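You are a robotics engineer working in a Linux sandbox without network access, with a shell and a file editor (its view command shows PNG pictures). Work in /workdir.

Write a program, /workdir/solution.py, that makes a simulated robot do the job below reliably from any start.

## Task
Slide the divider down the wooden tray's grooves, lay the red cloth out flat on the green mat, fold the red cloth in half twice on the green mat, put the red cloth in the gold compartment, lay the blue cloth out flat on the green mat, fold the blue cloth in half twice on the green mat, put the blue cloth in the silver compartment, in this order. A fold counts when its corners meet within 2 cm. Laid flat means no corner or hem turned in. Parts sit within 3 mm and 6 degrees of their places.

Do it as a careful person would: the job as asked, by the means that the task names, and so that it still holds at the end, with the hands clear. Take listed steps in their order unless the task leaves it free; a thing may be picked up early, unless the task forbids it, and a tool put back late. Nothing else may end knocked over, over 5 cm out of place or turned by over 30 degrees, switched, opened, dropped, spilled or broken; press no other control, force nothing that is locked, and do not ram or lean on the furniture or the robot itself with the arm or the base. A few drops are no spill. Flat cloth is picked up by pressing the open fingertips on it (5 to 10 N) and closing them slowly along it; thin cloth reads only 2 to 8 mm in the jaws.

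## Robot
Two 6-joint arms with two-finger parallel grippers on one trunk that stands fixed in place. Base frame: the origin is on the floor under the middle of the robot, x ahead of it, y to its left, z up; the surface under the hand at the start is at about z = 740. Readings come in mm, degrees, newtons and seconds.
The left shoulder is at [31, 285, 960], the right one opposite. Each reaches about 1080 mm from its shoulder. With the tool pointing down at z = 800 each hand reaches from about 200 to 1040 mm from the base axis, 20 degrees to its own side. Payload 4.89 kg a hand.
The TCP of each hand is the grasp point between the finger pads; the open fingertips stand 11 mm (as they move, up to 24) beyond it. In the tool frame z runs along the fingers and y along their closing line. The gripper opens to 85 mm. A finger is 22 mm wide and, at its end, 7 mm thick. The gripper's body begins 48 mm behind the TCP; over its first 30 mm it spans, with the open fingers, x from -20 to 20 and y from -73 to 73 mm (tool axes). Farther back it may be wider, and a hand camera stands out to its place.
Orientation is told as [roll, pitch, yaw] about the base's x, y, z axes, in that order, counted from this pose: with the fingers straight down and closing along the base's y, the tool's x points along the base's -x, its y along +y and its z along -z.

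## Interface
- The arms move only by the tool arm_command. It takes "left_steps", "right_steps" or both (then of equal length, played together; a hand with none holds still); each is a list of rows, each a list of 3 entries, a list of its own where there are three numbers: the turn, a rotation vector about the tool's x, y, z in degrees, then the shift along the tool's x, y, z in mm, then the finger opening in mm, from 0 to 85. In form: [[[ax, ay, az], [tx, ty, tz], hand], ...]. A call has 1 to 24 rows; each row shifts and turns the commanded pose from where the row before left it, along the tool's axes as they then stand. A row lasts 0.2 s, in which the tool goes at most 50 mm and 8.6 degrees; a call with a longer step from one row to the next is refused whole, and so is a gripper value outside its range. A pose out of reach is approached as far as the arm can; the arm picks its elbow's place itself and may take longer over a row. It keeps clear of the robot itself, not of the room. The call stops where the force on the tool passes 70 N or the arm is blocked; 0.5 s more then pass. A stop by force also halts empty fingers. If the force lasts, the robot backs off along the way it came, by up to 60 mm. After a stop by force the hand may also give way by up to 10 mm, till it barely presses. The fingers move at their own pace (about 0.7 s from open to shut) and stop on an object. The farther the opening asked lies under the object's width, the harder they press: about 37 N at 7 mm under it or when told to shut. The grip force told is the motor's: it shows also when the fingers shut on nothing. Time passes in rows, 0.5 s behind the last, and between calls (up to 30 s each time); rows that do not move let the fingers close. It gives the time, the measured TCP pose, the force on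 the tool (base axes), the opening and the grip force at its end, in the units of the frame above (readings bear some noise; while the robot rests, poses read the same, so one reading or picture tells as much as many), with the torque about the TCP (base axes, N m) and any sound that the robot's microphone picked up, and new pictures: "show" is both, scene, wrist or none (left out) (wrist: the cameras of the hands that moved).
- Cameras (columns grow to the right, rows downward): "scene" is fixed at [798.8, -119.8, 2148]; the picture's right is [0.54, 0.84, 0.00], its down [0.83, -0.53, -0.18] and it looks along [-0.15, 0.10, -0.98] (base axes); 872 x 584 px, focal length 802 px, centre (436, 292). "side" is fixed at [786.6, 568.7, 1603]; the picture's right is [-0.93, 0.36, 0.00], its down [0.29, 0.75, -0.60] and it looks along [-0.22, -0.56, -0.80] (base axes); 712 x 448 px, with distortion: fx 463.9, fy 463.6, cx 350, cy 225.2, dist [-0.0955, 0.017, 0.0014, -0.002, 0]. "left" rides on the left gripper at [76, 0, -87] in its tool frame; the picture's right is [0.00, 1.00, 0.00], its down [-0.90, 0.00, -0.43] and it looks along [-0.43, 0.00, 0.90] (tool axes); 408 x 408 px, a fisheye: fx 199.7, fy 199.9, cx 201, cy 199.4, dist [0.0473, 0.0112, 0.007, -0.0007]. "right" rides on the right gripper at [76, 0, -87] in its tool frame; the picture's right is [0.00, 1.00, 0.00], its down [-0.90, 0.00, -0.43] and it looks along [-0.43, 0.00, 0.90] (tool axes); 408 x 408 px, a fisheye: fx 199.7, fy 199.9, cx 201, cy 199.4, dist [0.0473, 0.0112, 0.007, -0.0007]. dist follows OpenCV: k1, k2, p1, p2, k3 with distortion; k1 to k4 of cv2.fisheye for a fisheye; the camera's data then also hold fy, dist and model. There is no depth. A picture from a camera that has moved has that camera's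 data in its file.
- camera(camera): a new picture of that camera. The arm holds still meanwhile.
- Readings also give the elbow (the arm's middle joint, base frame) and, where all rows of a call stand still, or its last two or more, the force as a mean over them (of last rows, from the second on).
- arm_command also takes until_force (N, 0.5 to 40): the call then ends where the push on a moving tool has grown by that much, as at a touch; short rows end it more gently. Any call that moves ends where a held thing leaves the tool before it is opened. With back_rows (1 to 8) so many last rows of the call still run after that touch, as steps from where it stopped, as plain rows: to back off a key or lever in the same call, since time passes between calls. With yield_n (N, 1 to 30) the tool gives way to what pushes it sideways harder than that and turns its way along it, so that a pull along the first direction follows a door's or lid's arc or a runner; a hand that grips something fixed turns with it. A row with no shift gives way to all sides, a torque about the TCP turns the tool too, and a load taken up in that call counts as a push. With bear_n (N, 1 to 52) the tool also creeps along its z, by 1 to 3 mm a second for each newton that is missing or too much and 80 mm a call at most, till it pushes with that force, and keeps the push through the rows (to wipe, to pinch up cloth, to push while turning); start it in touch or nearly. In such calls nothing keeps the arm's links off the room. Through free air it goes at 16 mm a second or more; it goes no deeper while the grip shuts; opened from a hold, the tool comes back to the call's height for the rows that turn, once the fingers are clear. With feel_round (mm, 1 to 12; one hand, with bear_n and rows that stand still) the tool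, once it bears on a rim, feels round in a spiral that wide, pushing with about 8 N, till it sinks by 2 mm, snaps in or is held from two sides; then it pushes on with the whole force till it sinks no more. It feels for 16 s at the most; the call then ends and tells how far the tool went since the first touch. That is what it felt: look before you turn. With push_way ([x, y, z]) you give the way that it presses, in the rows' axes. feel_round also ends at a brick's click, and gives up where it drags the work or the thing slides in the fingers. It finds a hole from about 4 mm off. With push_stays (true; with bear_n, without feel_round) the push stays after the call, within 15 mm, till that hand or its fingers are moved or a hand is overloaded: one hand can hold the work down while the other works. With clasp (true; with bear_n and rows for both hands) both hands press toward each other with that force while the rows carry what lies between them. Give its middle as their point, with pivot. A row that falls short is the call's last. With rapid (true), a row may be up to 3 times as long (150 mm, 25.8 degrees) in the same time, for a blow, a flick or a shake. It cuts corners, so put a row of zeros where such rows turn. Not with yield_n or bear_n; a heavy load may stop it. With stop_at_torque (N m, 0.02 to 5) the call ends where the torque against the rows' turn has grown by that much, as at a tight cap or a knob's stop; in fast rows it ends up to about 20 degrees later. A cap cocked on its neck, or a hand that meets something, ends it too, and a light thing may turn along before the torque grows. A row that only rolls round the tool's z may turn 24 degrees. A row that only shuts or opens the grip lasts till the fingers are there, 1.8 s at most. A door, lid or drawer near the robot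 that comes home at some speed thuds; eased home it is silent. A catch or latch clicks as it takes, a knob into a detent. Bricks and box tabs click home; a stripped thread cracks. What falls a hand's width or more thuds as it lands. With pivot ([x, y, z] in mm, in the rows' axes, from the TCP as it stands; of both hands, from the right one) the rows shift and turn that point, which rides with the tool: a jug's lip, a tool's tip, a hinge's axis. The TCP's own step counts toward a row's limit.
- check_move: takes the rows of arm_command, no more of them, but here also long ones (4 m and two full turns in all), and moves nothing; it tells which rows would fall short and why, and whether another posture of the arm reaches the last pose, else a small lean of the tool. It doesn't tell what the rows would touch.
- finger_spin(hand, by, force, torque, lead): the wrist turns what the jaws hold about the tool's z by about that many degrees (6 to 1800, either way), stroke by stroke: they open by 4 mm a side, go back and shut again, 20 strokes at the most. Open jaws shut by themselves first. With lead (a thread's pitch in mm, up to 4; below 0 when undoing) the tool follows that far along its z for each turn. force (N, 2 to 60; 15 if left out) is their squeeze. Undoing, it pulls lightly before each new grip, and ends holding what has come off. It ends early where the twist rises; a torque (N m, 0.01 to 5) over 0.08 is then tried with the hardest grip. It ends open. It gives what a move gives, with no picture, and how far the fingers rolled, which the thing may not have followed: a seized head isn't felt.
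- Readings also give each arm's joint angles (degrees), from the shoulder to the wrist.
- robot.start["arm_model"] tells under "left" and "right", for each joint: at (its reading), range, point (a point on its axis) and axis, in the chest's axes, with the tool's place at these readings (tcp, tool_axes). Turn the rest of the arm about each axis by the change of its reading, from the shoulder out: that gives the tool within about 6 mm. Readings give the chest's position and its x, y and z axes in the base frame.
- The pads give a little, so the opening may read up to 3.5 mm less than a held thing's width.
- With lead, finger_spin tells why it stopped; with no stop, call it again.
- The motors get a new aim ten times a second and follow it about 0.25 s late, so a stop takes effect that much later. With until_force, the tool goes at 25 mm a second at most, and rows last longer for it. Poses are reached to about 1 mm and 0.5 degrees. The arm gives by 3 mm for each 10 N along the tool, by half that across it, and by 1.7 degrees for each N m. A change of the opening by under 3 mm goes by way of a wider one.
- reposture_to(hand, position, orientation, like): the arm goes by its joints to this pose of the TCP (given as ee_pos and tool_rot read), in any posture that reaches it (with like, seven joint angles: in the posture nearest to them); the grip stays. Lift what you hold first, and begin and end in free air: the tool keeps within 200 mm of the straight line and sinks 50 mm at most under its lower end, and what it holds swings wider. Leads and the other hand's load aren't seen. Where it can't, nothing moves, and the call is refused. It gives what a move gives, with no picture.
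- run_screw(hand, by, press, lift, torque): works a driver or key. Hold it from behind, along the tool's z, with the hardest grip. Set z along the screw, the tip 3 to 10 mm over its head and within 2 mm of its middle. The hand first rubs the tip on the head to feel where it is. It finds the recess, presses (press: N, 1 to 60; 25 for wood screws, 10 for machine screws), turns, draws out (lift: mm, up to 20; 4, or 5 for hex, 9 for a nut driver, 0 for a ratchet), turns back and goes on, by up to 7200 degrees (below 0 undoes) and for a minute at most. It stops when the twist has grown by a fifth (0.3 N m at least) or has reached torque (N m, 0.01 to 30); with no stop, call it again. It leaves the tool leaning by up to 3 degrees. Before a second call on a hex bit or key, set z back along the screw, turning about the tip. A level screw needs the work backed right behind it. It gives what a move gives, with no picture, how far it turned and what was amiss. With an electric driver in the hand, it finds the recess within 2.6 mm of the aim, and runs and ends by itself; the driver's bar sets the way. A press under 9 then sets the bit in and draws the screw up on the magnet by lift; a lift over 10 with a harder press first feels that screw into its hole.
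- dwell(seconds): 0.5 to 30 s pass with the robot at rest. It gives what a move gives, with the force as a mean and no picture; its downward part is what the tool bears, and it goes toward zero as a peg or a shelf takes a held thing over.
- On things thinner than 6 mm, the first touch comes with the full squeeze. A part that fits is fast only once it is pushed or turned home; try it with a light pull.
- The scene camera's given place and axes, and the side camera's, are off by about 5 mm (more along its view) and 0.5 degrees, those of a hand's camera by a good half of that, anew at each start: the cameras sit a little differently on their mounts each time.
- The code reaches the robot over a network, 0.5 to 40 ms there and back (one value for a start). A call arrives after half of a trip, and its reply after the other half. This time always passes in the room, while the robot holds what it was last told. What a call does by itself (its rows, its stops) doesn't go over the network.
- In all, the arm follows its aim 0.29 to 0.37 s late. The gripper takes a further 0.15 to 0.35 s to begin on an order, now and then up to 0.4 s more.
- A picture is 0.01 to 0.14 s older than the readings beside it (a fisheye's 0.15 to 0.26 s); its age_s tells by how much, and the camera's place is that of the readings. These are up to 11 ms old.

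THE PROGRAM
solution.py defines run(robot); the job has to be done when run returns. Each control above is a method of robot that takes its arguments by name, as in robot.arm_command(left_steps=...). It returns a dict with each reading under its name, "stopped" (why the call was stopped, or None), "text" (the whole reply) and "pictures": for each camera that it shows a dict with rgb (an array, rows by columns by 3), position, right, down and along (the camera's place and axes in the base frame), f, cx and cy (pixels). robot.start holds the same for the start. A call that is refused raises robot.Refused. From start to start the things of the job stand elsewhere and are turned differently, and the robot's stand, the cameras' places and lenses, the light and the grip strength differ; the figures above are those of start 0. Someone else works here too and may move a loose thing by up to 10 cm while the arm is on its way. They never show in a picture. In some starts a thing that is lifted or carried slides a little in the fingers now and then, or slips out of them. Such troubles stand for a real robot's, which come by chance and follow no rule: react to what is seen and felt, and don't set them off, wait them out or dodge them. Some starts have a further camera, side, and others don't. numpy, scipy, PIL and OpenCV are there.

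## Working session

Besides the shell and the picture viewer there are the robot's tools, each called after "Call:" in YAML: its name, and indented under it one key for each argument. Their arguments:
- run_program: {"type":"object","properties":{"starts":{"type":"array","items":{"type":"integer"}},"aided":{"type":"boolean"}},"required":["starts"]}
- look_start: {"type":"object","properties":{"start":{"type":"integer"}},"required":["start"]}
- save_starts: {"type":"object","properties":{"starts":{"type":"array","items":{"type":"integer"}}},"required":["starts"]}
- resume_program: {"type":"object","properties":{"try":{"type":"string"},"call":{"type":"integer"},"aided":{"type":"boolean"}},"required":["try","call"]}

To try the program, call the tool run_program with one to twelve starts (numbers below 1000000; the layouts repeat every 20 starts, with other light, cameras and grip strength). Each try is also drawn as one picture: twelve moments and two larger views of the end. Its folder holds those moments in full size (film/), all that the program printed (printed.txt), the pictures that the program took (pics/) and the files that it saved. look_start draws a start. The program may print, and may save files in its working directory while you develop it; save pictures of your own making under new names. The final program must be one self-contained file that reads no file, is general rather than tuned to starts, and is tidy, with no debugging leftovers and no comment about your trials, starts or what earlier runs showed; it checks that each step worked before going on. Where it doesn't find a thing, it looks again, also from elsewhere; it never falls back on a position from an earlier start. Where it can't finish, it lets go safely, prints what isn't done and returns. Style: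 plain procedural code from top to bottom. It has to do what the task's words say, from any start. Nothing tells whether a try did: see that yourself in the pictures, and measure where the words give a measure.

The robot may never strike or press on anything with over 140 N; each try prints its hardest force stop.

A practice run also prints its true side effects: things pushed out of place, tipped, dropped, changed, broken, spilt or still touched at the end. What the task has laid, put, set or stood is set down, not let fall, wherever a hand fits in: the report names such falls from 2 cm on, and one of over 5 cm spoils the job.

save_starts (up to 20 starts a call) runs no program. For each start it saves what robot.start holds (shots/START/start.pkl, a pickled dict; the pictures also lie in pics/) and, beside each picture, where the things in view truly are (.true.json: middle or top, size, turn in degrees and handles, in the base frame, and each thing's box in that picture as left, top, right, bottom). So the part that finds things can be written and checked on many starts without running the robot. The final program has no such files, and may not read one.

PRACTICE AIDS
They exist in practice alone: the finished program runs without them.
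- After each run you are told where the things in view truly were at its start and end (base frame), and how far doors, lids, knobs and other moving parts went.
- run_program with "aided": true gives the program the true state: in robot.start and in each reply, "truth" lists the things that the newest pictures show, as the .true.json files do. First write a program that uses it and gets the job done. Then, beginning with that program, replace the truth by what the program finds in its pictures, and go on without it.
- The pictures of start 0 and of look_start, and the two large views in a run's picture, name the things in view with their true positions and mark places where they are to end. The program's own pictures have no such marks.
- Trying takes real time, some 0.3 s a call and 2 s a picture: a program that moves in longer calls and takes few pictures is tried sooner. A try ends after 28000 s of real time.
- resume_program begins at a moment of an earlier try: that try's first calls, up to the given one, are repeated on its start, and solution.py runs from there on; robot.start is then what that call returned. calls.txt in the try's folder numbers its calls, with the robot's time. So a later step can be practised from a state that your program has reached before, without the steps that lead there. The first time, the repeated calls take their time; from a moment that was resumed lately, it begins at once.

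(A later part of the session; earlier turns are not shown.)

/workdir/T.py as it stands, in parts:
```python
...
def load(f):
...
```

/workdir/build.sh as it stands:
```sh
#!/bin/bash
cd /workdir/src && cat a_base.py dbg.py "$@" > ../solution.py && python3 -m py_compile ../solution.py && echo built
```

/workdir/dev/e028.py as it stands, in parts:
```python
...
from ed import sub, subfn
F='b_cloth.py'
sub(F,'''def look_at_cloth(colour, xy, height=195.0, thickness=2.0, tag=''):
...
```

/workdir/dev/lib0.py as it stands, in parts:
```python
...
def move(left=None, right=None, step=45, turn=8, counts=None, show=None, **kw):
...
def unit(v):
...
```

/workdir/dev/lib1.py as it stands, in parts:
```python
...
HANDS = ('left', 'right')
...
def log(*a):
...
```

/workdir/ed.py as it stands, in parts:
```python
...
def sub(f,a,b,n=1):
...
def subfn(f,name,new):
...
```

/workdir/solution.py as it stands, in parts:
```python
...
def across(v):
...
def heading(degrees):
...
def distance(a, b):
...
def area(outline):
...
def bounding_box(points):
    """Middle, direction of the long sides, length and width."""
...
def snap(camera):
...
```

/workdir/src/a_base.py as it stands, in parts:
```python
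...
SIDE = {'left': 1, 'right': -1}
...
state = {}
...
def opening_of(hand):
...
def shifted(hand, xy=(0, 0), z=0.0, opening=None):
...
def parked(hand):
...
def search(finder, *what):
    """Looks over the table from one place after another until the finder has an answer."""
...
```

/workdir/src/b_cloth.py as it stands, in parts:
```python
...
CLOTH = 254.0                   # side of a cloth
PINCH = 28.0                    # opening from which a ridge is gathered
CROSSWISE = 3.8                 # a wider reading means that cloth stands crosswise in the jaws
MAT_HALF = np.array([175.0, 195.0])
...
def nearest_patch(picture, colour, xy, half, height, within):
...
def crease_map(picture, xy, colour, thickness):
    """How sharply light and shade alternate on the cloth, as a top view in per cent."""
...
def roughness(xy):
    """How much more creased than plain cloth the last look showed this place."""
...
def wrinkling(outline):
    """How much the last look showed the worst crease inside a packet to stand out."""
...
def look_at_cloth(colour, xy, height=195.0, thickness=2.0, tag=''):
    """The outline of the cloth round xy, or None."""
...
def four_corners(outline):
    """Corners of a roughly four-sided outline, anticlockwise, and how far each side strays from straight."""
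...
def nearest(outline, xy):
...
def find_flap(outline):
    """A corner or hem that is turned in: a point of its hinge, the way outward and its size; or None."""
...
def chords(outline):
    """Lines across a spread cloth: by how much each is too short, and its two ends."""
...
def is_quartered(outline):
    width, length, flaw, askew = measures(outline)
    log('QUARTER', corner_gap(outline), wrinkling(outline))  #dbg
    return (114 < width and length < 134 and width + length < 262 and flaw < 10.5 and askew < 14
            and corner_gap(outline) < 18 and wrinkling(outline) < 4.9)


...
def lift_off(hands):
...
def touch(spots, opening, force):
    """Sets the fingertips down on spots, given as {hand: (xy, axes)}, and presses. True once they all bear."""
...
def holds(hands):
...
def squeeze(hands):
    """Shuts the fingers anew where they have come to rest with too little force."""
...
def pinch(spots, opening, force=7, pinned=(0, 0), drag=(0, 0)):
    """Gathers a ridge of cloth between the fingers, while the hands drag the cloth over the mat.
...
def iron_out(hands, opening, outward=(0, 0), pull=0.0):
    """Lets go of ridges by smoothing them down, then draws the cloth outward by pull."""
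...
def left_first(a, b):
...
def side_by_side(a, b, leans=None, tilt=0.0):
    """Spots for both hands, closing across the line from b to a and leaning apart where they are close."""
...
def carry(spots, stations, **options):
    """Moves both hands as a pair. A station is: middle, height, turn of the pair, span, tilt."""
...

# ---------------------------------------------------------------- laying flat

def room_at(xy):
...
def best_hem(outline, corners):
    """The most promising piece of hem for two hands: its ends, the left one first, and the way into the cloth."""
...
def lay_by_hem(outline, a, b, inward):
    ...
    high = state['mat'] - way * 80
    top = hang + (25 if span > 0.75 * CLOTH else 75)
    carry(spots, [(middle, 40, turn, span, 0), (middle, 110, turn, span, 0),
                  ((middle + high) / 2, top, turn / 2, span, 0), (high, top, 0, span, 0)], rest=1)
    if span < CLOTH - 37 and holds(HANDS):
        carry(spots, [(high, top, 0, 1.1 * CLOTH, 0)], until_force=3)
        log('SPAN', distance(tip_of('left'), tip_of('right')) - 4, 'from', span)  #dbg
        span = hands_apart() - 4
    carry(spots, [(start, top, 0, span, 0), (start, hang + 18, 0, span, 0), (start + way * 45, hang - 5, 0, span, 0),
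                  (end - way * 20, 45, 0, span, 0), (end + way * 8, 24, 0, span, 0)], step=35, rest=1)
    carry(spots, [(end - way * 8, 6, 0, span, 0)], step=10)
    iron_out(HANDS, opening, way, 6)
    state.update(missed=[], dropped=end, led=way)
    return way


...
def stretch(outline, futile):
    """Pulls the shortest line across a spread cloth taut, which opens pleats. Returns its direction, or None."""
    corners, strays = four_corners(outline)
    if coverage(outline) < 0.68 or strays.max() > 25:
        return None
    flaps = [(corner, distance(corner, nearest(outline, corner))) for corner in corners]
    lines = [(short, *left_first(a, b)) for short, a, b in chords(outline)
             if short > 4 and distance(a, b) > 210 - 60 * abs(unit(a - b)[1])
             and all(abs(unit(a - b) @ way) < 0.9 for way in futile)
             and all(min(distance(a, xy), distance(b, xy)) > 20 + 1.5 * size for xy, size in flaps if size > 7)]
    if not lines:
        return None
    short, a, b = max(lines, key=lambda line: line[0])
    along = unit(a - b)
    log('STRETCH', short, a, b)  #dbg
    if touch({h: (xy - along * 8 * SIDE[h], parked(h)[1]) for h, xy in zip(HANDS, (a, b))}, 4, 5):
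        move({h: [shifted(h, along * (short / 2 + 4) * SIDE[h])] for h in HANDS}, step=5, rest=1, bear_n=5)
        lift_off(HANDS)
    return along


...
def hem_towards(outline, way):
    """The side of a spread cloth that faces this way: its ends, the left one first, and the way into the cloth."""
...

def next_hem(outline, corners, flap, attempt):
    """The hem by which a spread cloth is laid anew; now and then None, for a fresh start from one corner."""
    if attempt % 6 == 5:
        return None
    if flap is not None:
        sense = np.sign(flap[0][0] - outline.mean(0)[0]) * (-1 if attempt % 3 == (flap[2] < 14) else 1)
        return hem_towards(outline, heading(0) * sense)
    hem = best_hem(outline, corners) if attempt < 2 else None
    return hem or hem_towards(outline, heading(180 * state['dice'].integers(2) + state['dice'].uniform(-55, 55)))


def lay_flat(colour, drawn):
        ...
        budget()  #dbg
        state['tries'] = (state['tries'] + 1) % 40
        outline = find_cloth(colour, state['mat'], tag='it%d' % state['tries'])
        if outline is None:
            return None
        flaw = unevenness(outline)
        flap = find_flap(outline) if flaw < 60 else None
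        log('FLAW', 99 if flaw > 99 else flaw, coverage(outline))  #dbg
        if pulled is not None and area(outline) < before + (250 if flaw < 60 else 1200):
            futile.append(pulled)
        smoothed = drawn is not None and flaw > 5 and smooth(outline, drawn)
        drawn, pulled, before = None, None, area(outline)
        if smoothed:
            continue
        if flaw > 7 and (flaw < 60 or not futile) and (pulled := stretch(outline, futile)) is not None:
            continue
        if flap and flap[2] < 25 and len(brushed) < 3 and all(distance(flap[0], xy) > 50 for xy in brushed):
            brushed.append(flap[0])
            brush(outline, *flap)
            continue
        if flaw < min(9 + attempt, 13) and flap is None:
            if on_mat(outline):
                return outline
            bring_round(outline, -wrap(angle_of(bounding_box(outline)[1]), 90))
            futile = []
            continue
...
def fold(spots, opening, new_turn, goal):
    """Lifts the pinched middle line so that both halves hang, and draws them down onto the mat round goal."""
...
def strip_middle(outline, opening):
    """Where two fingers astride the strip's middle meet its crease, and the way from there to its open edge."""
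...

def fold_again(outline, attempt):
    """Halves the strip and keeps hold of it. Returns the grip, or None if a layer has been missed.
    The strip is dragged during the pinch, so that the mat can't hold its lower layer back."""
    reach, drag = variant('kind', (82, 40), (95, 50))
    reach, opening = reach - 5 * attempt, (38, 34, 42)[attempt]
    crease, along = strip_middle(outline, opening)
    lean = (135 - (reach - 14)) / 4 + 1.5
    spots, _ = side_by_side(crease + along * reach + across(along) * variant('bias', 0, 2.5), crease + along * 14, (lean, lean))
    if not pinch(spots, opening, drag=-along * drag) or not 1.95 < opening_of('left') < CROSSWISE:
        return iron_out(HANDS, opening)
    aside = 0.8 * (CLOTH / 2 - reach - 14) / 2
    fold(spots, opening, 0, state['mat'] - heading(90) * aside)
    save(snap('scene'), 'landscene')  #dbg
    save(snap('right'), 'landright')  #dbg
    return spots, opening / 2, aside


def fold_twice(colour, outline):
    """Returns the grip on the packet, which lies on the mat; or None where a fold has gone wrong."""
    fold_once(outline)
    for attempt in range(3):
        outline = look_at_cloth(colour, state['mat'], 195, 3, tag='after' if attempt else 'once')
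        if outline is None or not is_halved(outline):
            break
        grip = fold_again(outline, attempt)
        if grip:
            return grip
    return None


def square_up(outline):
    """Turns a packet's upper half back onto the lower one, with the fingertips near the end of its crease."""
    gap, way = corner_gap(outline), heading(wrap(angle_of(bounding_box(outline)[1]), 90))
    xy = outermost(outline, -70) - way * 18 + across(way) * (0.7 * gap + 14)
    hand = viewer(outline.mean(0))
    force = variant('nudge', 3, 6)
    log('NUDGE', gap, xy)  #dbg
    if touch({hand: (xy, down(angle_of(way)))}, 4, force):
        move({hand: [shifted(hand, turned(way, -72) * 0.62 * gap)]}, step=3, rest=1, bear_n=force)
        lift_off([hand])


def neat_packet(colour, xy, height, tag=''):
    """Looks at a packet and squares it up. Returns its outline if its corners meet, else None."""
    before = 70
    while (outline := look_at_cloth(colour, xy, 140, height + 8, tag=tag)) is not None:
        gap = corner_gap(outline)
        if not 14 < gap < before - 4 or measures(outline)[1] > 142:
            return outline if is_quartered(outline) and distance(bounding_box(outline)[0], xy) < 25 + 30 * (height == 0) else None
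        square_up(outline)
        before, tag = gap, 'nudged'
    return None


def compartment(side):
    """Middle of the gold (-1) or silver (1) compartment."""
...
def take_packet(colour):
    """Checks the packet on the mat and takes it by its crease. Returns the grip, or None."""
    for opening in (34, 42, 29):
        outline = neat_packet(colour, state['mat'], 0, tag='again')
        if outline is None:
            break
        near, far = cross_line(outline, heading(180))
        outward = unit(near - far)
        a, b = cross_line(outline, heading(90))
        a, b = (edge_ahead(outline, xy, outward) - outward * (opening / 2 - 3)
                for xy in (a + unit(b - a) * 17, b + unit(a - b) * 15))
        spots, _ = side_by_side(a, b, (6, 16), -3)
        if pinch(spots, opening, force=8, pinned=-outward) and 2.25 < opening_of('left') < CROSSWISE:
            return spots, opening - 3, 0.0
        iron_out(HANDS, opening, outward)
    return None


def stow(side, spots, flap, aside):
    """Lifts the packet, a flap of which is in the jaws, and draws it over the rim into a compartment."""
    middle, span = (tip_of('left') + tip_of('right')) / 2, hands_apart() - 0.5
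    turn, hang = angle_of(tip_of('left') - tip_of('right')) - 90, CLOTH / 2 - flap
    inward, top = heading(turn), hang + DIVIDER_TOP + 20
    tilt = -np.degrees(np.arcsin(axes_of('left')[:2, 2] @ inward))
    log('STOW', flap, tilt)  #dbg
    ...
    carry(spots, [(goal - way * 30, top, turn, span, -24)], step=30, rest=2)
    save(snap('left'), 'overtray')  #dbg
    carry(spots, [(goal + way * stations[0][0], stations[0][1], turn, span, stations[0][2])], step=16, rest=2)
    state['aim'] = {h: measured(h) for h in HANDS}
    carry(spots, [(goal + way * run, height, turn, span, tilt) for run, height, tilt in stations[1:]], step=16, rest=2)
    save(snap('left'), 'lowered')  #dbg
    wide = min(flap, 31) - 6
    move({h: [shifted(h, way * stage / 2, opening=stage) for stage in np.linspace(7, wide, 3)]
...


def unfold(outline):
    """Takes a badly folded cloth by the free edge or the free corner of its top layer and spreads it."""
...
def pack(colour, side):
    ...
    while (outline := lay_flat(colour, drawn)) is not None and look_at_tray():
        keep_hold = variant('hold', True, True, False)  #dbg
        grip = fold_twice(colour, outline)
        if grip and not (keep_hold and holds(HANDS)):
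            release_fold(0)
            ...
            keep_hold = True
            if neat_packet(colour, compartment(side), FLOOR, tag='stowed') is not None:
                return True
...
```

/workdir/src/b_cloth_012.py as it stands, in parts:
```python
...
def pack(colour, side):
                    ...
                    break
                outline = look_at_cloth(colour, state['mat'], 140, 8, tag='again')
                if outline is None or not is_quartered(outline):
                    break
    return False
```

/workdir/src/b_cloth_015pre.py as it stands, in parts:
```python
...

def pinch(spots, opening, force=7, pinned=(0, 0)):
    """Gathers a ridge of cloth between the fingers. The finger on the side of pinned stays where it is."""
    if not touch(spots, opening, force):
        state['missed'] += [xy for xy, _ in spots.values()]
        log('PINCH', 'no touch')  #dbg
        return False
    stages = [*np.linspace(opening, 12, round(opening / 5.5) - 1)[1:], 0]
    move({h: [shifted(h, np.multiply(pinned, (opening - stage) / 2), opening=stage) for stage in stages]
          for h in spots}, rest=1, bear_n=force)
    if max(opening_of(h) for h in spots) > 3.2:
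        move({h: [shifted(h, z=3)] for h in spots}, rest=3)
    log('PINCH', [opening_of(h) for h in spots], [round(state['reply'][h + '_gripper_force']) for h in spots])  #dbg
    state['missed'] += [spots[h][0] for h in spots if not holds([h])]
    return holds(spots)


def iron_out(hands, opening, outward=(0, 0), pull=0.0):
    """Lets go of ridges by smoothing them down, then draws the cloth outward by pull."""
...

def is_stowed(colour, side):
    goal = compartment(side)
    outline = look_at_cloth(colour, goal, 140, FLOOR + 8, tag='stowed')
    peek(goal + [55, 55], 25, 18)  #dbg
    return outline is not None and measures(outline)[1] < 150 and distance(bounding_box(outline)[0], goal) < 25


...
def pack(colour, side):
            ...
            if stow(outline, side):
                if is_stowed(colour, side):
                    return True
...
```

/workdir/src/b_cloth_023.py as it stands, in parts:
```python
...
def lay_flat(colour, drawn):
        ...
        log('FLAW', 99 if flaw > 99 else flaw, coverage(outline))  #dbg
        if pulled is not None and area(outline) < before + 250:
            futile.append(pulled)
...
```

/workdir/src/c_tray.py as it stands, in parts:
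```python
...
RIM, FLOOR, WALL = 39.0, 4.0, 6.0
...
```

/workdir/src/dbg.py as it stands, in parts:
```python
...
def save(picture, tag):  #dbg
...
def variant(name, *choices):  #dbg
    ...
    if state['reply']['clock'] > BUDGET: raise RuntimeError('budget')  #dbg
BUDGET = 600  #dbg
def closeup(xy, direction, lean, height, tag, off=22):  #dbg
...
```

```bash
cd /workdir; cat > oo.py <<'E'
import sys,glob,re
for g in sys.argv[1:]:
  for r in sorted(glob.glob('runs/'+g),key=lambda d:(d[:8],int(d.split('start')[1].split('_')[0]))):
    parts=re.split(r'(?=^ *[\d.]+ LOOK )',open(r+'/log.txt').read(),flags=re.M)
    allo=[float(x) for x in re.findall(r'\| l .*? o(8[3-6]\.\d)',''.join(parts))]
    import numpy as np
    for p in parts[1:]:
        n,tag=re.search(r'LOOK (\d+) ([a-z]+)',p).groups()
        if tag in('once','after') and 'VARIANT k' in p and 'PINCH' in p:
            a,b=p.split('PINCH',1)
            f=lambda t:re.findall(r'\| l .*? o([-\d.]+) g([-\d]+)',t)
            print(r[6:8]+'.'+r.split('start')[1],n,'open %.2f+-%.2f'%(np.mean(allo),np.std(allo)),' '.join('%s/%s'%x for x in f(a)[-1:]+f(b)[:7] if float(x[0])<12))
E
python3 oo.py '027_*' '028_*'
```

```text
27.24 8 open 85.17+-0.22 1.8/39 1.8/39 1.8/39 1.8/38
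27.24 15 open 85.17+-0.22 7.8/34 7.8/33
27.24 16 open 85.17+-0.22 9.0/19 9.0/20
27.24 17 open 85.17+-0.22 7.6/31 7.2/31 1.9/11 1.9/11
27.25 7 open 85.11+-0.22 2.0/37 2.0/37 2.0/37 2.0/36
27.25 23 open 85.11+-0.22 2.0/37 2.0/36
27.26 13 open 85.11+-0.21 7.8/22 7.8/22
27.26 14 open 85.11+-0.21 8.5/20 8.5/20
27.26 15 open 85.11+-0.21 8.5/16 8.5/16 8.5/16 8.5/15
27.26 24 open 85.11+-0.21 2.2/29 2.2/29 2.2/30 2.2/30
27.27 9 open 85.08+-0.17 2.5/37 2.5/38 2.5/38 2.5/37
27.27 26 open 85.08+-0.17 2.5/40 2.5/40 2.5/40 1.9/40
27.28 11 open 85.19+-0.22 2.5/21 2.5/21 2.5/20 2.2/21
27.28 40 open 85.19+-0.22 2.8/14 2.3/14 2.3/14 2.3/14
27.29 6 open 85.13+-0.20 2.4/28 2.4/28 2.4/28 2.4/28
27.29 16 open 85.13+-0.20 1.7/28 1.7/28 1.7/28 1.7/28
27.29 25 open 85.13+-0.20 2.4/28 2.4/28 2.4/28 2.4/28
27.30 8 open 85.14+-0.17 3.0/16 2.5/14 2.5/14 2.5/14
27.31 10 open 85.12+-0.22 2.4/38 2.4/38 2.4/39 1.9/39
27.31 28 open 85.12+-0.22 2.6/39 2.6/39 2.6/39 2.2/38
27.32 15 open 85.14+-0.21 2.1/31 2.1/31 2.1/32 2.1/31
27.32 35 open 85.14+-0.21 1.7/30 1.7/31 1.7/31 1.7/31
27.32 42 open 85.14+-0.21 2.4/31 2.4/31 2.4/30 2.4/30
27.33 7 open 85.16+-0.13 2.4/36 2.4/36 2.4/36 2.4/36
27.33 20 open 85.16+-0.13 2.7/36 2.7/35 2.7/36 2.7/36
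27.34 16 open 85.03+-0.28 2.1/28 2.1/28 1.4/28 1.4/28
27.34 30 open 85.03+-0.28 1.9/28 1.9/28 1.9/28 1.7/28
27.34 38 open 85.03+-0.28 2.4/18 2.4/18 2.4/18 2.4/18
27.35 16 open 85.16+-0.15 1.6/45 1.6/46 1.6/45 1.6/45
28.0 9 open 85.11+-0.16 1.3/36 1.3/37
28.0 10 open 85.11+-0.16 2.0/36 2.0/37 1.6/37 1.6/37 1.6/37 1.6/37 1.6/37 10.9/0
28.0 20 open 85.11+-0.16 1.7/37 1.7/37
28.0 21 open 85.11+-0.16 3.0/37 2.3/37 2.3/38 2.3/36 2.3/36 2.3/36 2.3/37 10.4/0
28.2 7 open 84.99+-0.20 9.9/20 9.9/20
28.2 8 open 84.99+-0.20 2.4/20 2.4/20 2.4/21
28.5 9 open 85.07+-0.23 2.4/33 2.4/34 2.4/34 2.4/34 2.4/34 2.4/34 2.4/34
28.5 19 open 85.07+-0.23 2.0/33 2.0/34 2.0/34 2.0/34 2.0/34 2.0/34 2.0/34
28.7 10 open 85.20+-0.20 1.9/31 1.9/30
28.7 11 open 85.20+-0.20 1.6/30 1.6/30
28.7 12 open 85.20+-0.20 2.0/31 2.0/30 2.0/30
28.7 27 open 85.20+-0.20 2.6/14 2.6/13 2.6/13 2.6/13 2.6/14 2.6/14 2.6/14
28.8 9 open 85.14+-0.22 2.6/30 2.6/30 2.6/30 2.6/30 2.6/30 2.6/30 2.6/30
28.9 20 open 85.11+-0.21 2.0/39 1.7/39 1.7/38 1.7/39 1.7/39 1.7/39 1.7/39
28.10 7 open 85.13+-0.19 2.3/39 2.3/39 2.3/39 2.3/39 2.3/39 2.3/39 2.3/39
28.10 16 open 85.13+-0.19 1.7/37 1.7/37
28.10 17 open 85.13+-0.19 2.0/39 2.0/38 2.0/39 2.0/39 2.0/39 2.0/39 2.0/39 11.1/0
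28.11 9 open 85.09+-0.21 1.9/27 1.9/27
28.11 15 open 85.09+-0.21 1.8/26 1.8/26
28.11 16 open 85.09+-0.21 2.3/28 2.3/28 2.3/28 2.3/28 2.3/28 2.3/28 2.3/28 10.5/0
```

```bash
cd /workdir; python3 tr.py 210 9 027_start24:26-34 027_start29:29-37 026_start19:14-20 027_start30:11-19 028_start8:12-20 026_start14:3-9
```

```text
(no output)
```

View /workdir/pics/a.png

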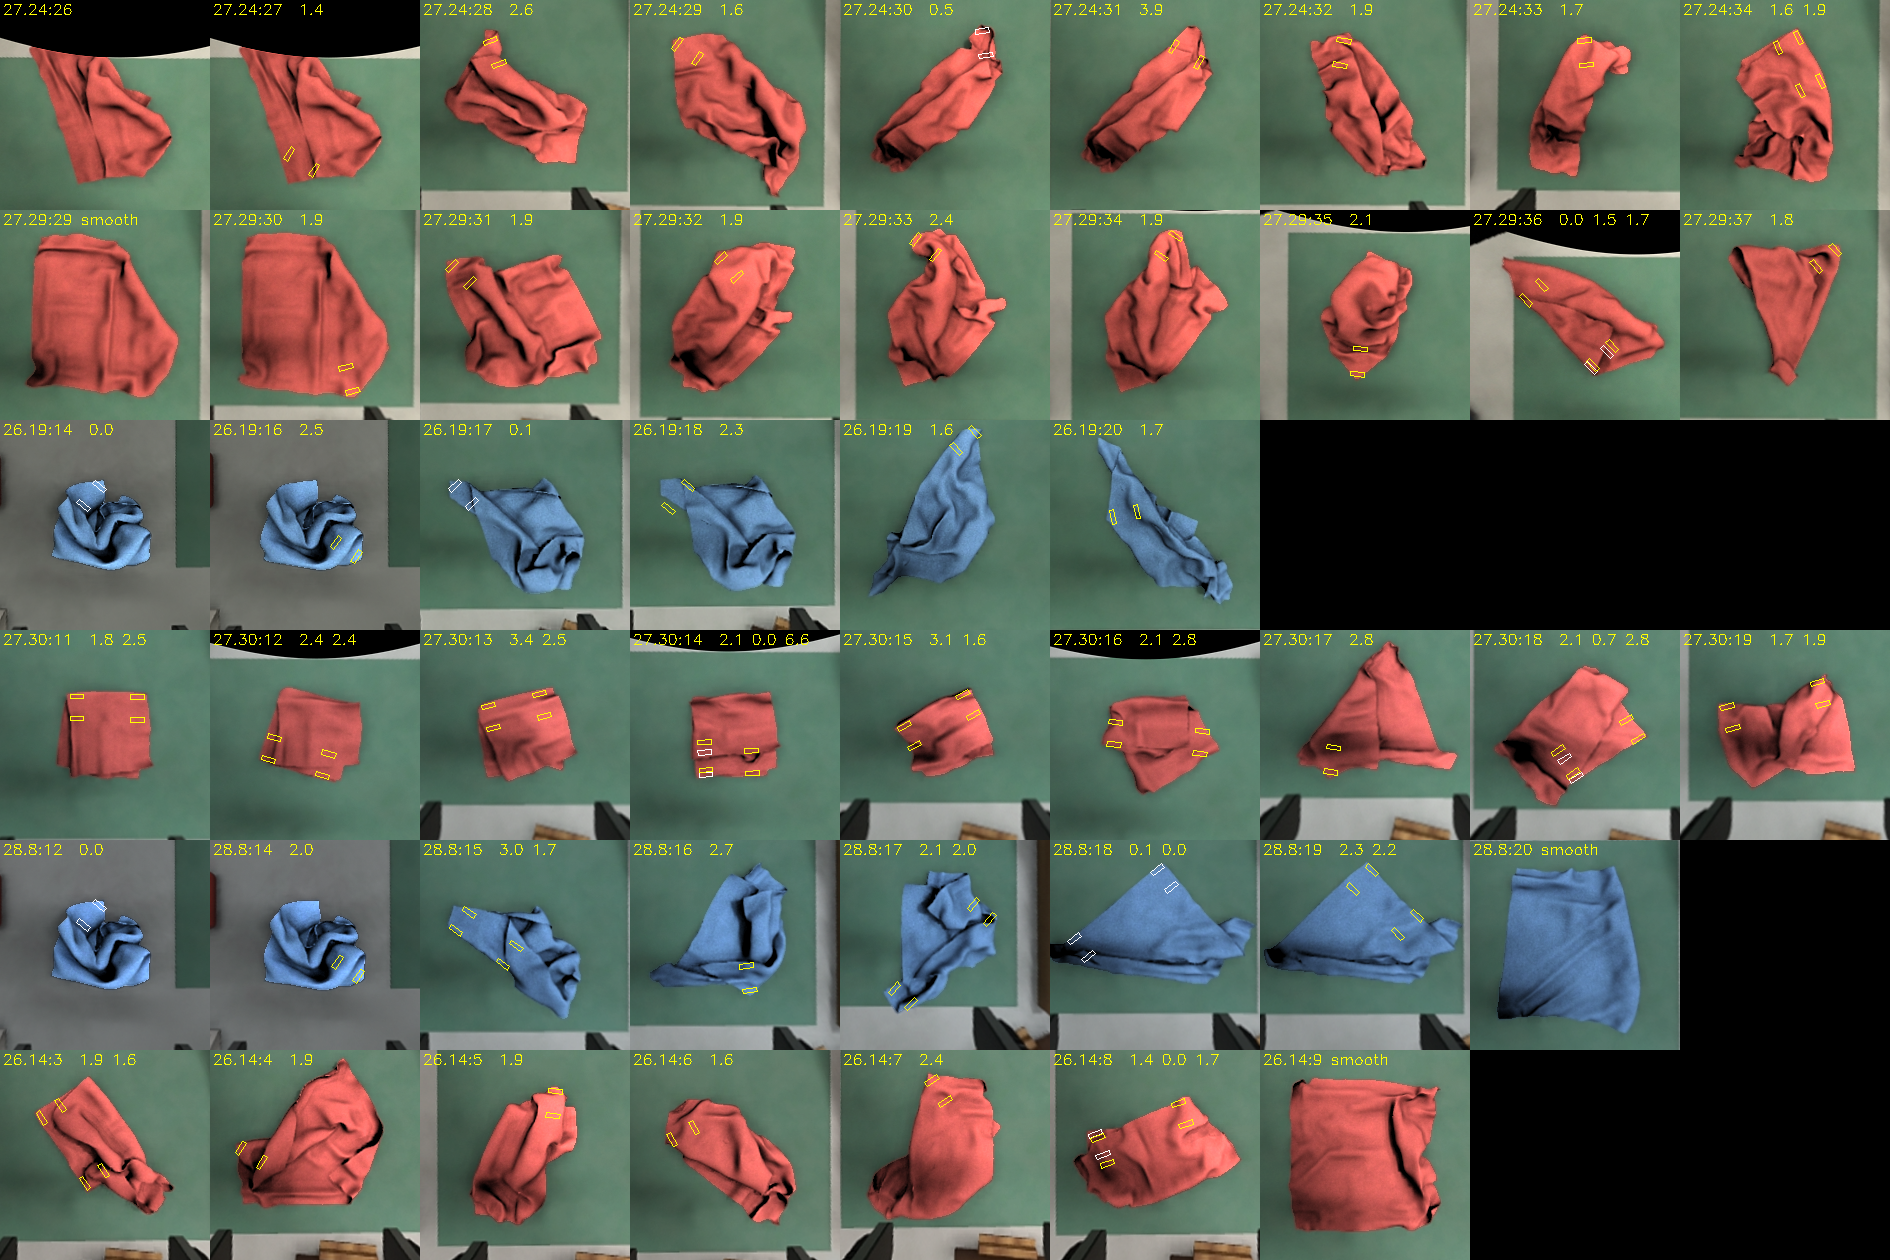

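```bash
cd /workdir; python3 tr.py 300 6 028_start0:9,10,20,21 028_start7:10,11,12 028_start11:9,10,15,16 028_start10:16,17; python3 - <<'E'
import cv2,numpy as np
im=cv2.imread('/workdir/pics/a.png'); T=[im[r*300:(r+1)*300,c*300:(c+1)*300] for r in range(4) for c in range(6)]; T=[t for t in T if t.any()]
while len(T)%5: T.append(T[0]*0)
cv2.imwrite('/workdir/pics/a.png',np.vstack([np.hstack(T[i:i+5]) for i in range(0,len(T),5)]))
E
```

```text
(no output)
```

View /workdir/pics/a.png

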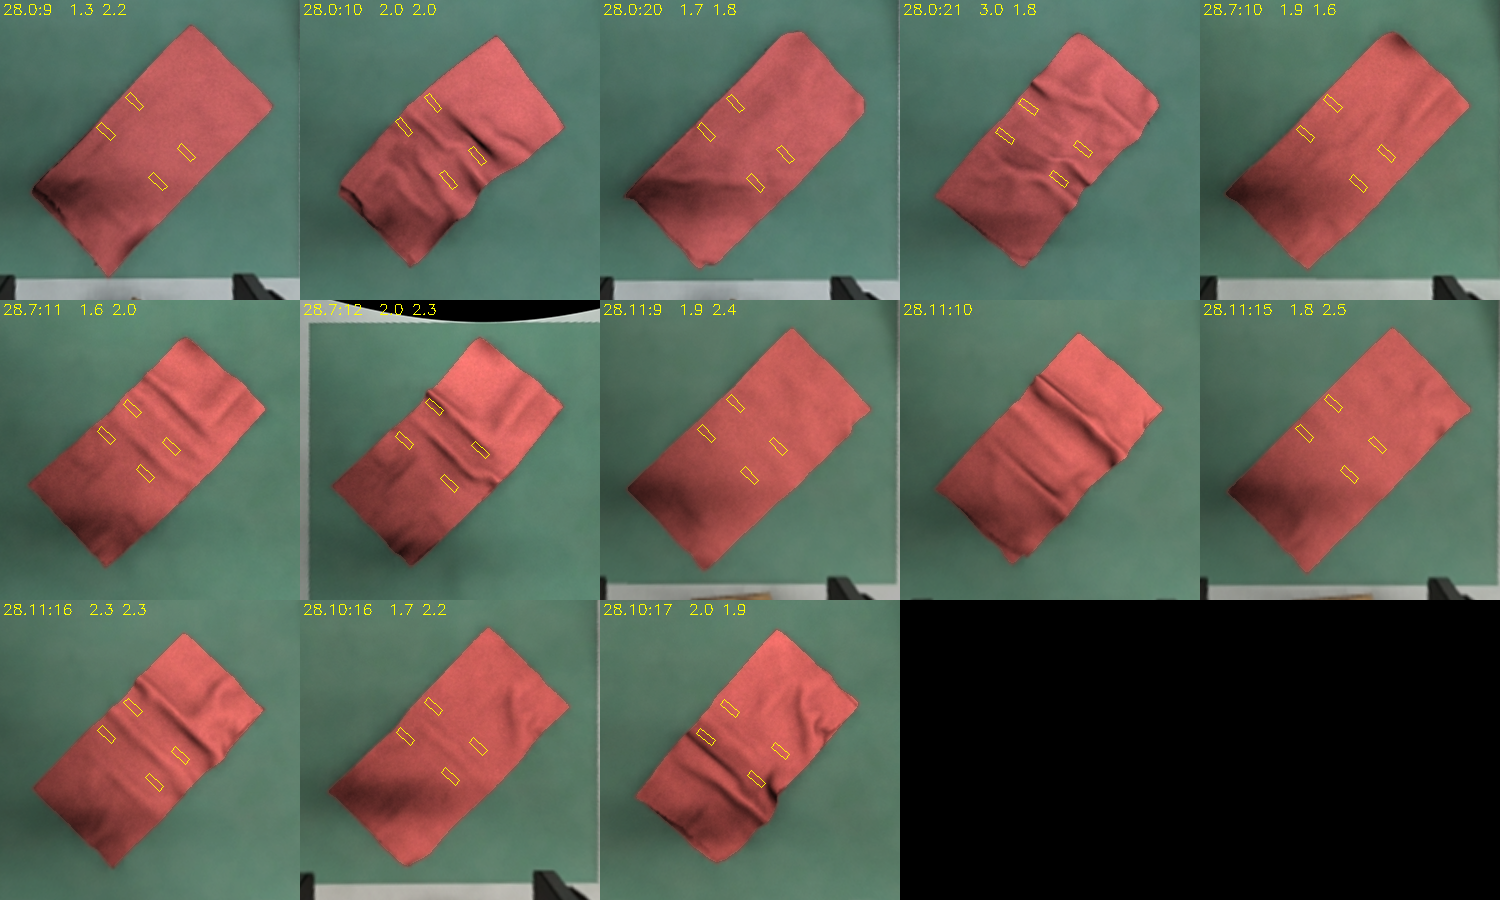

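```bash
cd /workdir; cat ed.py; python3 - <<'E'
from ed import sub, subfn
f='b_cloth.py'
subfn(f,'pinch','''def pinch(spots, opening, force=7, pinned=(0, 0)):
    """Gathers a ridge of cloth between the fingers. The finger on the side of pinned stays where it is."""
    if not touch(spots, opening, force):
        state['missed'] += [xy for xy, _ in spots.values()]
        log('PINCH', 'no touch')  #dbg
        return False
    log('MOMENT', [(state['reply'][h + '_moment'], state['reply'][h + '_wrist_force']) for h in spots])  #dbg
    stages = [*np.linspace(opening, 0, round(opening / 5.5) + 1)[1:], 0, 0]
    move({h: [shifted(h, np.multiply(pinned, (opening - stage) / 2), opening=stage) for stage in stages]
          for h in spots}, bear_n=force)
    if max(opening_of(h) for h in spots) > 3.2:
        move({h: [shifted(h, z=3)] for h in spots}, rest=3)
    squeeze(spots)
    log('PINCH', [opening_of(h) for h in spots], [round(state['reply'][h + '_gripper_force']) for h in spots])  #dbg
    state['missed'] += [spots[h][0] for h in spots if not holds([h])]
    return holds(spots)
''')
sub(f,'''# ---------------------------------------------------------------- laying flat
''','''def draw_apart(a, b, length):
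    """Presses on two points of the cloth and pulls it taut between them."""
    a, b = left_first(a, b)
    if touch({h: (xy, parked(h)[1]) for h, xy in zip(HANDS, (a, b))}, 4, 5):
        move({h: [shifted(h, unit(a - b) * length / 2 * SIDE[h])] for h in HANDS}, step=5, rest=1, bear_n=5)
        lift_off(HANDS)


# ---------------------------------------------------------------- laying flat
''')
sub(f,'''    if touch({h: (xy - along * 8 * SIDE[h], parked(h)[1]) for h, xy in zip(HANDS, (a, b))}, 4, 5):
        move({h: [shifted(h, along * (short / 2 + 4) * SIDE[h])] for h in HANDS}, step=5, rest=1, bear_n=5)
        lift_off(HANDS)
''','''    draw_apart(a - along * 8, b + along * 8, short + 8)
''')
E
cat > ss.py <<'E'
import sys,glob,re,collections,numpy as np
R=[]
for g in sys.argv[1:]:
 for d in glob.glob('runs/'+g):
    parts=re.split(r'(?=^ *[\d.]+ LOOK )',open(d+'/log.txt').read(),flags=re.M)[1:]
    def st(p):
        f=re.search(r'FLAW ([\d.]+) ([\d.]+)',p); k=re.search(r'DENT ([-\d.]+) (\[.*?\])',p)
        if not f: return None
        return float(f[1]),float(f[2]),(float(k[1]) if k else 99),(max(eval(k[2])) if k else 99)
    for p,q in zip(parts,parts[1:]):
        if (m:=re.search(r'STRETCH ([\d.]+)',p)) and st(p) and st(q): R.append((float(m[1]),*st(p),*st(q)))
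R=np.array(R); fl=(R[:,3]>8.5)|(R[:,4]>6.6); big=R[:,3]>13; fl2=(R[:,7]>8.5)|(R[:,8]>6.6); ok=(R[:,5]<9)&~fl2
for lo,hi in ((4,6),(6,8),(8,12),(12,20),(20,35),(35,50),(50,200)):
    for name,s in (('noflap',~fl),('small',fl&~big),('big',big&(R[:,1]<60)),('low',R[:,1]>=60)):
        k=s&(R[:,0]>=lo)&(R[:,0]<hi)
        if k.any(): print(lo,hi,name,'n',k.sum(),'flat after',ok[k].sum(),'noflap after',(~fl2[k]).sum(),'dcov %.3f'%(R[k,6]-R[k,2]).mean(),'cov after %.2f'%R[k,6].mean())
E
python3 ss.py '025_*' '026_*' '027_*' '028_*'
```

```text
import re
def sub(f,a,b,n=1):
    f='/workdir/src/'+f; s=open(f).read(); assert s.count(a)>=1,(f,a); assert n==0 or s.count(a)==n,(f,a,s.count(a)); open(f,'w').write(s.replace(a,b))
def subfn(f,name,new):
    f='/workdir/src/'+f; s=open(f).read(); m=re.search(r'^def %s\(.*?(?=^def |^# -----|^[A-Z_]+ = |\Z)'%name,s,re.S|re.M); assert m,name
    open(f,'w').write(s[:m.start()]+(new.strip('\n')+'\n\n\n' if new else '')+s[m.end():])
4 6 noflap n 9 flat after 3 noflap after 8 dcov 0.007 cov after 0.96
4 6 small n 13 flat after 1 noflap after 2 dcov 0.009 cov after 0.97
4 6 big n 16 flat after 0 noflap after 0 dcov 0.004 cov after 0.95
6 8 noflap n 23 flat after 14 noflap after 19 dcov 0.009 cov after 0.97
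6 8 small n 7 flat after 0 noflap after 0 dcov 0.012 cov after 0.97
6 8 big n 16 flat after 1 noflap after 1 dcov 0.010 cov after 0.95
8 12 noflap n 21 flat after 14 noflap after 17 dcov 0.015 cov after 0.97
8 12 small n 20 flat after 2 noflap after 3 dcov 0.015 cov after 0.96
8 12 big n 11 flat after 0 noflap after 0 dcov 0.019 cov after 0.95
12 20 noflap n 7 flat after 2 noflap after 7 dcov 0.014 cov after 0.95
12 20 small n 8 flat after 2 noflap after 5 dcov 0.013 cov after 0.93
12 20 big n 6 flat after 1 noflap after 1 dcov 0.032 cov after 0.95
20 35 noflap n 2 flat after 0 noflap after 2 dcov 0.003 cov after 0.93
20 35 small n 7 flat after 0 noflap after 1 dcov 0.009 cov after 0.91
20 35 big n 4 flat after 0 noflap after 0 dcov 0.006 cov after 0.91
20 35 low n 11 flat after 1 noflap after 1 dcov 0.026 cov after 0.88
35 50 noflap n 1 flat after 0 noflap after 1 dcov -0.001 cov after 0.90
35 50 big n 2 flat after 0 noflap after 0 dcov 0.004 cov after 0.89
35 50 low n 20 flat after 0 noflap after 1 dcov 0.017 cov after 0.86
50 200 low n 12 flat after 0 noflap after 0 dcov 0.047 cov after 0.83
```

```bash
cd /workdir; python3 - <<'E'
from ed import sub, subfn
f='b_cloth.py'
subfn(f,'stretch','''def stretch(outline, futile, least):
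    """Pulls the shortest line across a spread cloth taut, which opens pleats. Returns its direction, or None."""
    flaps = [(corner, distance(corner, nearest(outline, corner))) for corner in four_corners(outline)[0]]
    lines = [(short, a, b) for short, a, b in chords(outline)
             if least < short < 32 and all(abs(unit(a - b) @ way) < 0.9 for way in futile)
             and all(min(distance(a, xy), distance(b, xy)) > 20 + 1.5 * size for xy, size in flaps if size > 7)]
    if not lines:
        return None
    short, a, b = max(lines, key=lambda line: line[0])
    along = unit(a - b)
    log('STRETCH', short, a, b)  #dbg
    draw_apart(a - along * 8, b + along * 8, short + 8)
    return along
''')
subfn(f,'next_hem','''def next_hem(outline, corners, flap, attempt):
    """The hem by which a spread cloth is laid anew, so that a flap hangs free and trails.
    Now and then it is None, for a fresh start from one corner."""
    if attempt % 5 == 4:
        return None
    if flap is not None:
        near = attempt % 5 == 2 and flap[2] < 12
        return hem_towards(outline, heading(180 * (near == (flap[0][0] < outline.mean(0)[0]))))
    hem = best_hem(outline, corners) if attempt < 2 else None
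    return hem or hem_towards(outline, heading(180 * state['dice'].integers(2) + state['dice'].uniform(-55, 55)))
''')
sub(f,"area(outline) < before + (250 if flaw < 60 else 1200)","area(outline) < before + 250")
sub(f,"if flaw > 7 and (flaw < 60 or not futile) and (pulled := stretch(outline, futile)) is not None:","if 7 < flaw < 33 and (pulled := stretch(outline, futile, 11 if flap else 5.5)) is not None:")
sub(f,'''        if flap and flap[2] < 25 and len(brushed) < 3 and all(distance(flap[0], xy) > 50 for xy in brushed):
''','''        if (flap and flap[2] < 25 and len(brushed) < 3 and all(distance(flap[0], xy) > 50 for xy in brushed)
                and (attempt % 5 == (flap[2] > 12) or roughness(flap[0] - flap[1] * 8) > 0)):
''')
sub(f,'''    carry(spots, [(start, top, 0, span, 0), (start, hang + 18''','''    if holds(HANDS) and variant('jolt', True, False):
        carry(spots, [(high, top + up, 0, span, 0) for up in (60, 0, 60, 0)], step=150, rapid=True)
    carry(spots, [(start, top, 0, span, 0), (start, hang + 18''')
subfn(f,'fold_again','''def fold_again(outline, attempt):
    """Halves the strip and keeps hold of it. Returns the grip, or None if its lower layer has been missed."""
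    reach, opening = 80 - 1.5 * attempt, (38, 35, 41)[attempt % 3]
    log('VARIANT kind', (reach, opening))  #dbg
    crease, along = strip_middle(outline, opening)
    lean = (135 - (reach - 14)) / 4 + 1.5
    spots, _ = side_by_side(crease + along * reach + across(along), crease + along * 14, (lean, lean))
    if not pinch(spots, opening) or not DOUBLED < opening_of('left') < CROSSWISE:
        iron_out(HANDS, opening)
        return draw_apart(*(crease + along * CLOTH / 4 + across(along) * run for run in (-102, 102)), 28)
    aside = 0.8 * (CLOTH / 2 - reach - 14) / 2
    fold(spots, opening, 0, state['mat'] - heading(90) * aside)
    save(snap('scene'), 'landscene')  #dbg
    return spots, opening / 2, aside
''')
sub(f,"for attempt in range(3):\n        outline = look_at_cloth(colour, state['mat'], 195, 3","for attempt in range(7):\n        outline = look_at_cloth(colour, state['mat'], 195, 3")
sub(f,"CROSSWISE = 3.8 ","DOUBLED = 2.05                  # least reading of the jaws on a ridge of two layers\nCROSSWISE = 3.8 ")
subfn(f,'square_up','')
subfn(f,'neat_packet','')
sub(f,'''        outline = neat_packet(colour, state['mat'], 0, tag='again')
        if outline is None:
''','''        outline = look_at_cloth(colour, state['mat'], 140, 8, tag='again')
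        if outline is None or not is_quartered(outline):
''')
sub(f,'''def unfold(outline):''','''def is_stowed(colour, side):
    outline = look_at_cloth(colour, compartment(side), 140, FLOOR + 8, tag='stowed')
    return outline is not None and is_quartered(outline) and distance(bounding_box(outline)[0], compartment(side)) < 25


def unfold(outline):''')
sub(f,"        keep_hold = variant('hold', True, True, False)  #dbg\n","")
sub(f,"not (keep_hold and holds(HANDS))","not (keep_hold and holds(HANDS) and opening_of('left') > DOUBLED)")
sub(f,"if neat_packet(colour, compartment(side), FLOOR, tag='stowed') is not None:","if is_stowed(colour, side):")
sub(f,"wrinkling(outline) < 4.9","wrinkling(outline) < 5.2")
sub(f,"    save(snap('left'), 'overtray')  #dbg\n","")
sub(f,"    save(snap('left'), 'lowered')  #dbg\n","")
sub('dbg.py','BUDGET = 600','BUDGET = 640')
E
./build.sh c_tray.py b_cloth.py e13.py; cat > rz.py <<'E'
import sys,glob,pickle,cv2,numpy as np,re,os
exec(open('solution.py').read().split('def get_ready')[0])
state['z']=741
def log(*a): pass
res=[]
for g in sys.argv[1:]:
 for d in sorted(glob.glob('runs/'+g),key=lambda d:int(d.split('start')[1])):
    txt=open(d+'/log.txt').read(); parts=re.split(r'(?=^ *[\d.]+ LOOK )',txt,flags=re.M)[1:]
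    for p in parts:
        n=int(re.search(r'LOOK (\d+)',p)[1])
        if (m:=re.search(r'BRUSH \w+ (\[.*?\]) (\[.*?\]) ([\d.]+)',p)) and os.path.exists('%s/v%02d.pkl'%(d,n+1)):
            h,o,s=np.array(eval(m[1])),unit(eval(m[2])),float(m[3])
            v=pickle.load(open('%s/v%02d.pkl'%(d,n),'rb')); cm=crease_map(v['pic'],v['xy'],v['colour'],2); r=cm[tuple(np.clip(h-o*8-v['xy']+280,0,560).astype(int))]
            v=pickle.load(open('%s/v%02d.pkl'%(d,n+1),'rb'))
            ol=nearest_patch(v['pic'],v['colour'],v['xy'],280,2,120); f=find_flap(ol)
            res.append((f is not None and distance(f[0],h)<50,round(r,1),round(s)))
for k in (False,True): print('stays' if k else 'cleared',' '.join('%.1f/%d'%r[1:] for r in sorted(res) if r[0]==k))
E
python3 rz.py '025_*' '026_*' '027_*' '028_*'; R=runs/027_start33; python3 mock.py 1 $R/v03.pkl $R/v06.pkl $R/v07.pkl $R/v09.pkl runs/027_start27/v11.pkl runs/027_start27/v12.pkl | grep -v -E ' move |MEASURES|MOMENT' | head -32
```

```text
built
cleared 0.7/7 0.7/21 0.9/6 1.3/9 1.4/7 1.7/6 1.7/7 1.8/11 1.9/9 1.9/15 2.0/6 2.0/9 2.2/10 2.3/11 2.3/15 2.8/9 2.9/7 4.6/12 6.5/10 7.4/15 9.3/18 10.1/10 10.2/15 12.0/10
stays 0.5/9 0.5/10 0.6/9 0.7/8 0.7/15 0.7/15 0.7/16 0.7/18 0.8/8 0.8/12 0.8/16 0.8/16 0.9/7 0.9/7 0.9/14 0.9/23 1.0/9 1.0/16 1.1/19 1.3/19 1.3/19 1.6/12 1.6/17 1.7/9 1.7/14 1.8/13 1.8/19 1.9/16 2.0/8 2.2/18 2.3/6 2.6/11 4.1/10 4.3/22 5.0/24 8.0/9
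Not done: folding the red cloth and putting it in the gold compartment
Not done: folding the blue cloth and putting it in the silver compartment
   2.1 SEARCH mat_in left 0 [614.5, 13.0]
   5.0 MOUNT right [0.0, 0.0, 0.0]
   7.9 MOUNT left [0.0, 0.0, 0.0]
  13.1 MAT Z 740.6
  16.1 TRAY SCORE 0.9959999918937683
  16.1 SEARCH tray_in left 0 [[616.0, 330.0], [1.0, 0.0]]
  19.2 TRAY [613.4, 330.5] 0.105 [346.3, 175.1]
  19.2 LABELS [5.2, 4.2]
  22.1 LOOK 1 it0 area 27476.2 box [276.6, 136.9] mid [637.6, 56.4] top 800.0
  22.1 FLAW 99 0.426
  22.1 HEM [[753.1, 129.8], [631.6, -78.9], [-0.864, 0.503]]
  28.7 PINCH [2.4, 2.4] [40, 40]
  32.1 SPAN 275.4 from 212.6
  32.1 VARIANT jolt False
  44.3 LOOK 2 it1 area 63017.1 box [258.1, 253.0] mid [631.9, 11.6] top 800.0
  44.3 UNEVEN stray [3.2, 3.4, 1.0, 2.7] short [-4.7, -1.0, -0.0, -0.0, 0.9, 2.2, -0.0, -1.0, 1.0, 2.0, 0.6]
  44.3 DENT 4.3 [3.2, 1.1, 0.5, 0.5]
  44.3 FLAW 4.5 0.977
  47.2 TRAY [613.4, 330.5] 0.099 [346.3, 175.1]
  54.0 PINCH [2.4, 2.4] [40, 40]
  66.0 LOOK 3 once area 32203.7 box [264.2, 131.5] mid [636.1, 33.8] top 800.0
  66.0 VARIANT kind [80.0, 38]
  73.4 PINCH [2.4, 2.4] [40, 40]
  84.4 LOOK 4 again area 16702.0 box [139.9, 134.0] mid [617.5, 31.0] top 800.0
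  84.4 QUARTER 27.9 2.700000047683716
  85.7 LOOK 5 spoilt area 17413.9 box [138.0, 134.8] mid [619.9, 26.0] top 800.0
  85.7 SHAKE [655.0, 61.8] 0
  93.4 PINCH [2.4] [40]
 109.6 LOOK 6 it0 top 800.0
 112.5 SEARCH cloth_in left 0 [551.1, -291.3]
```

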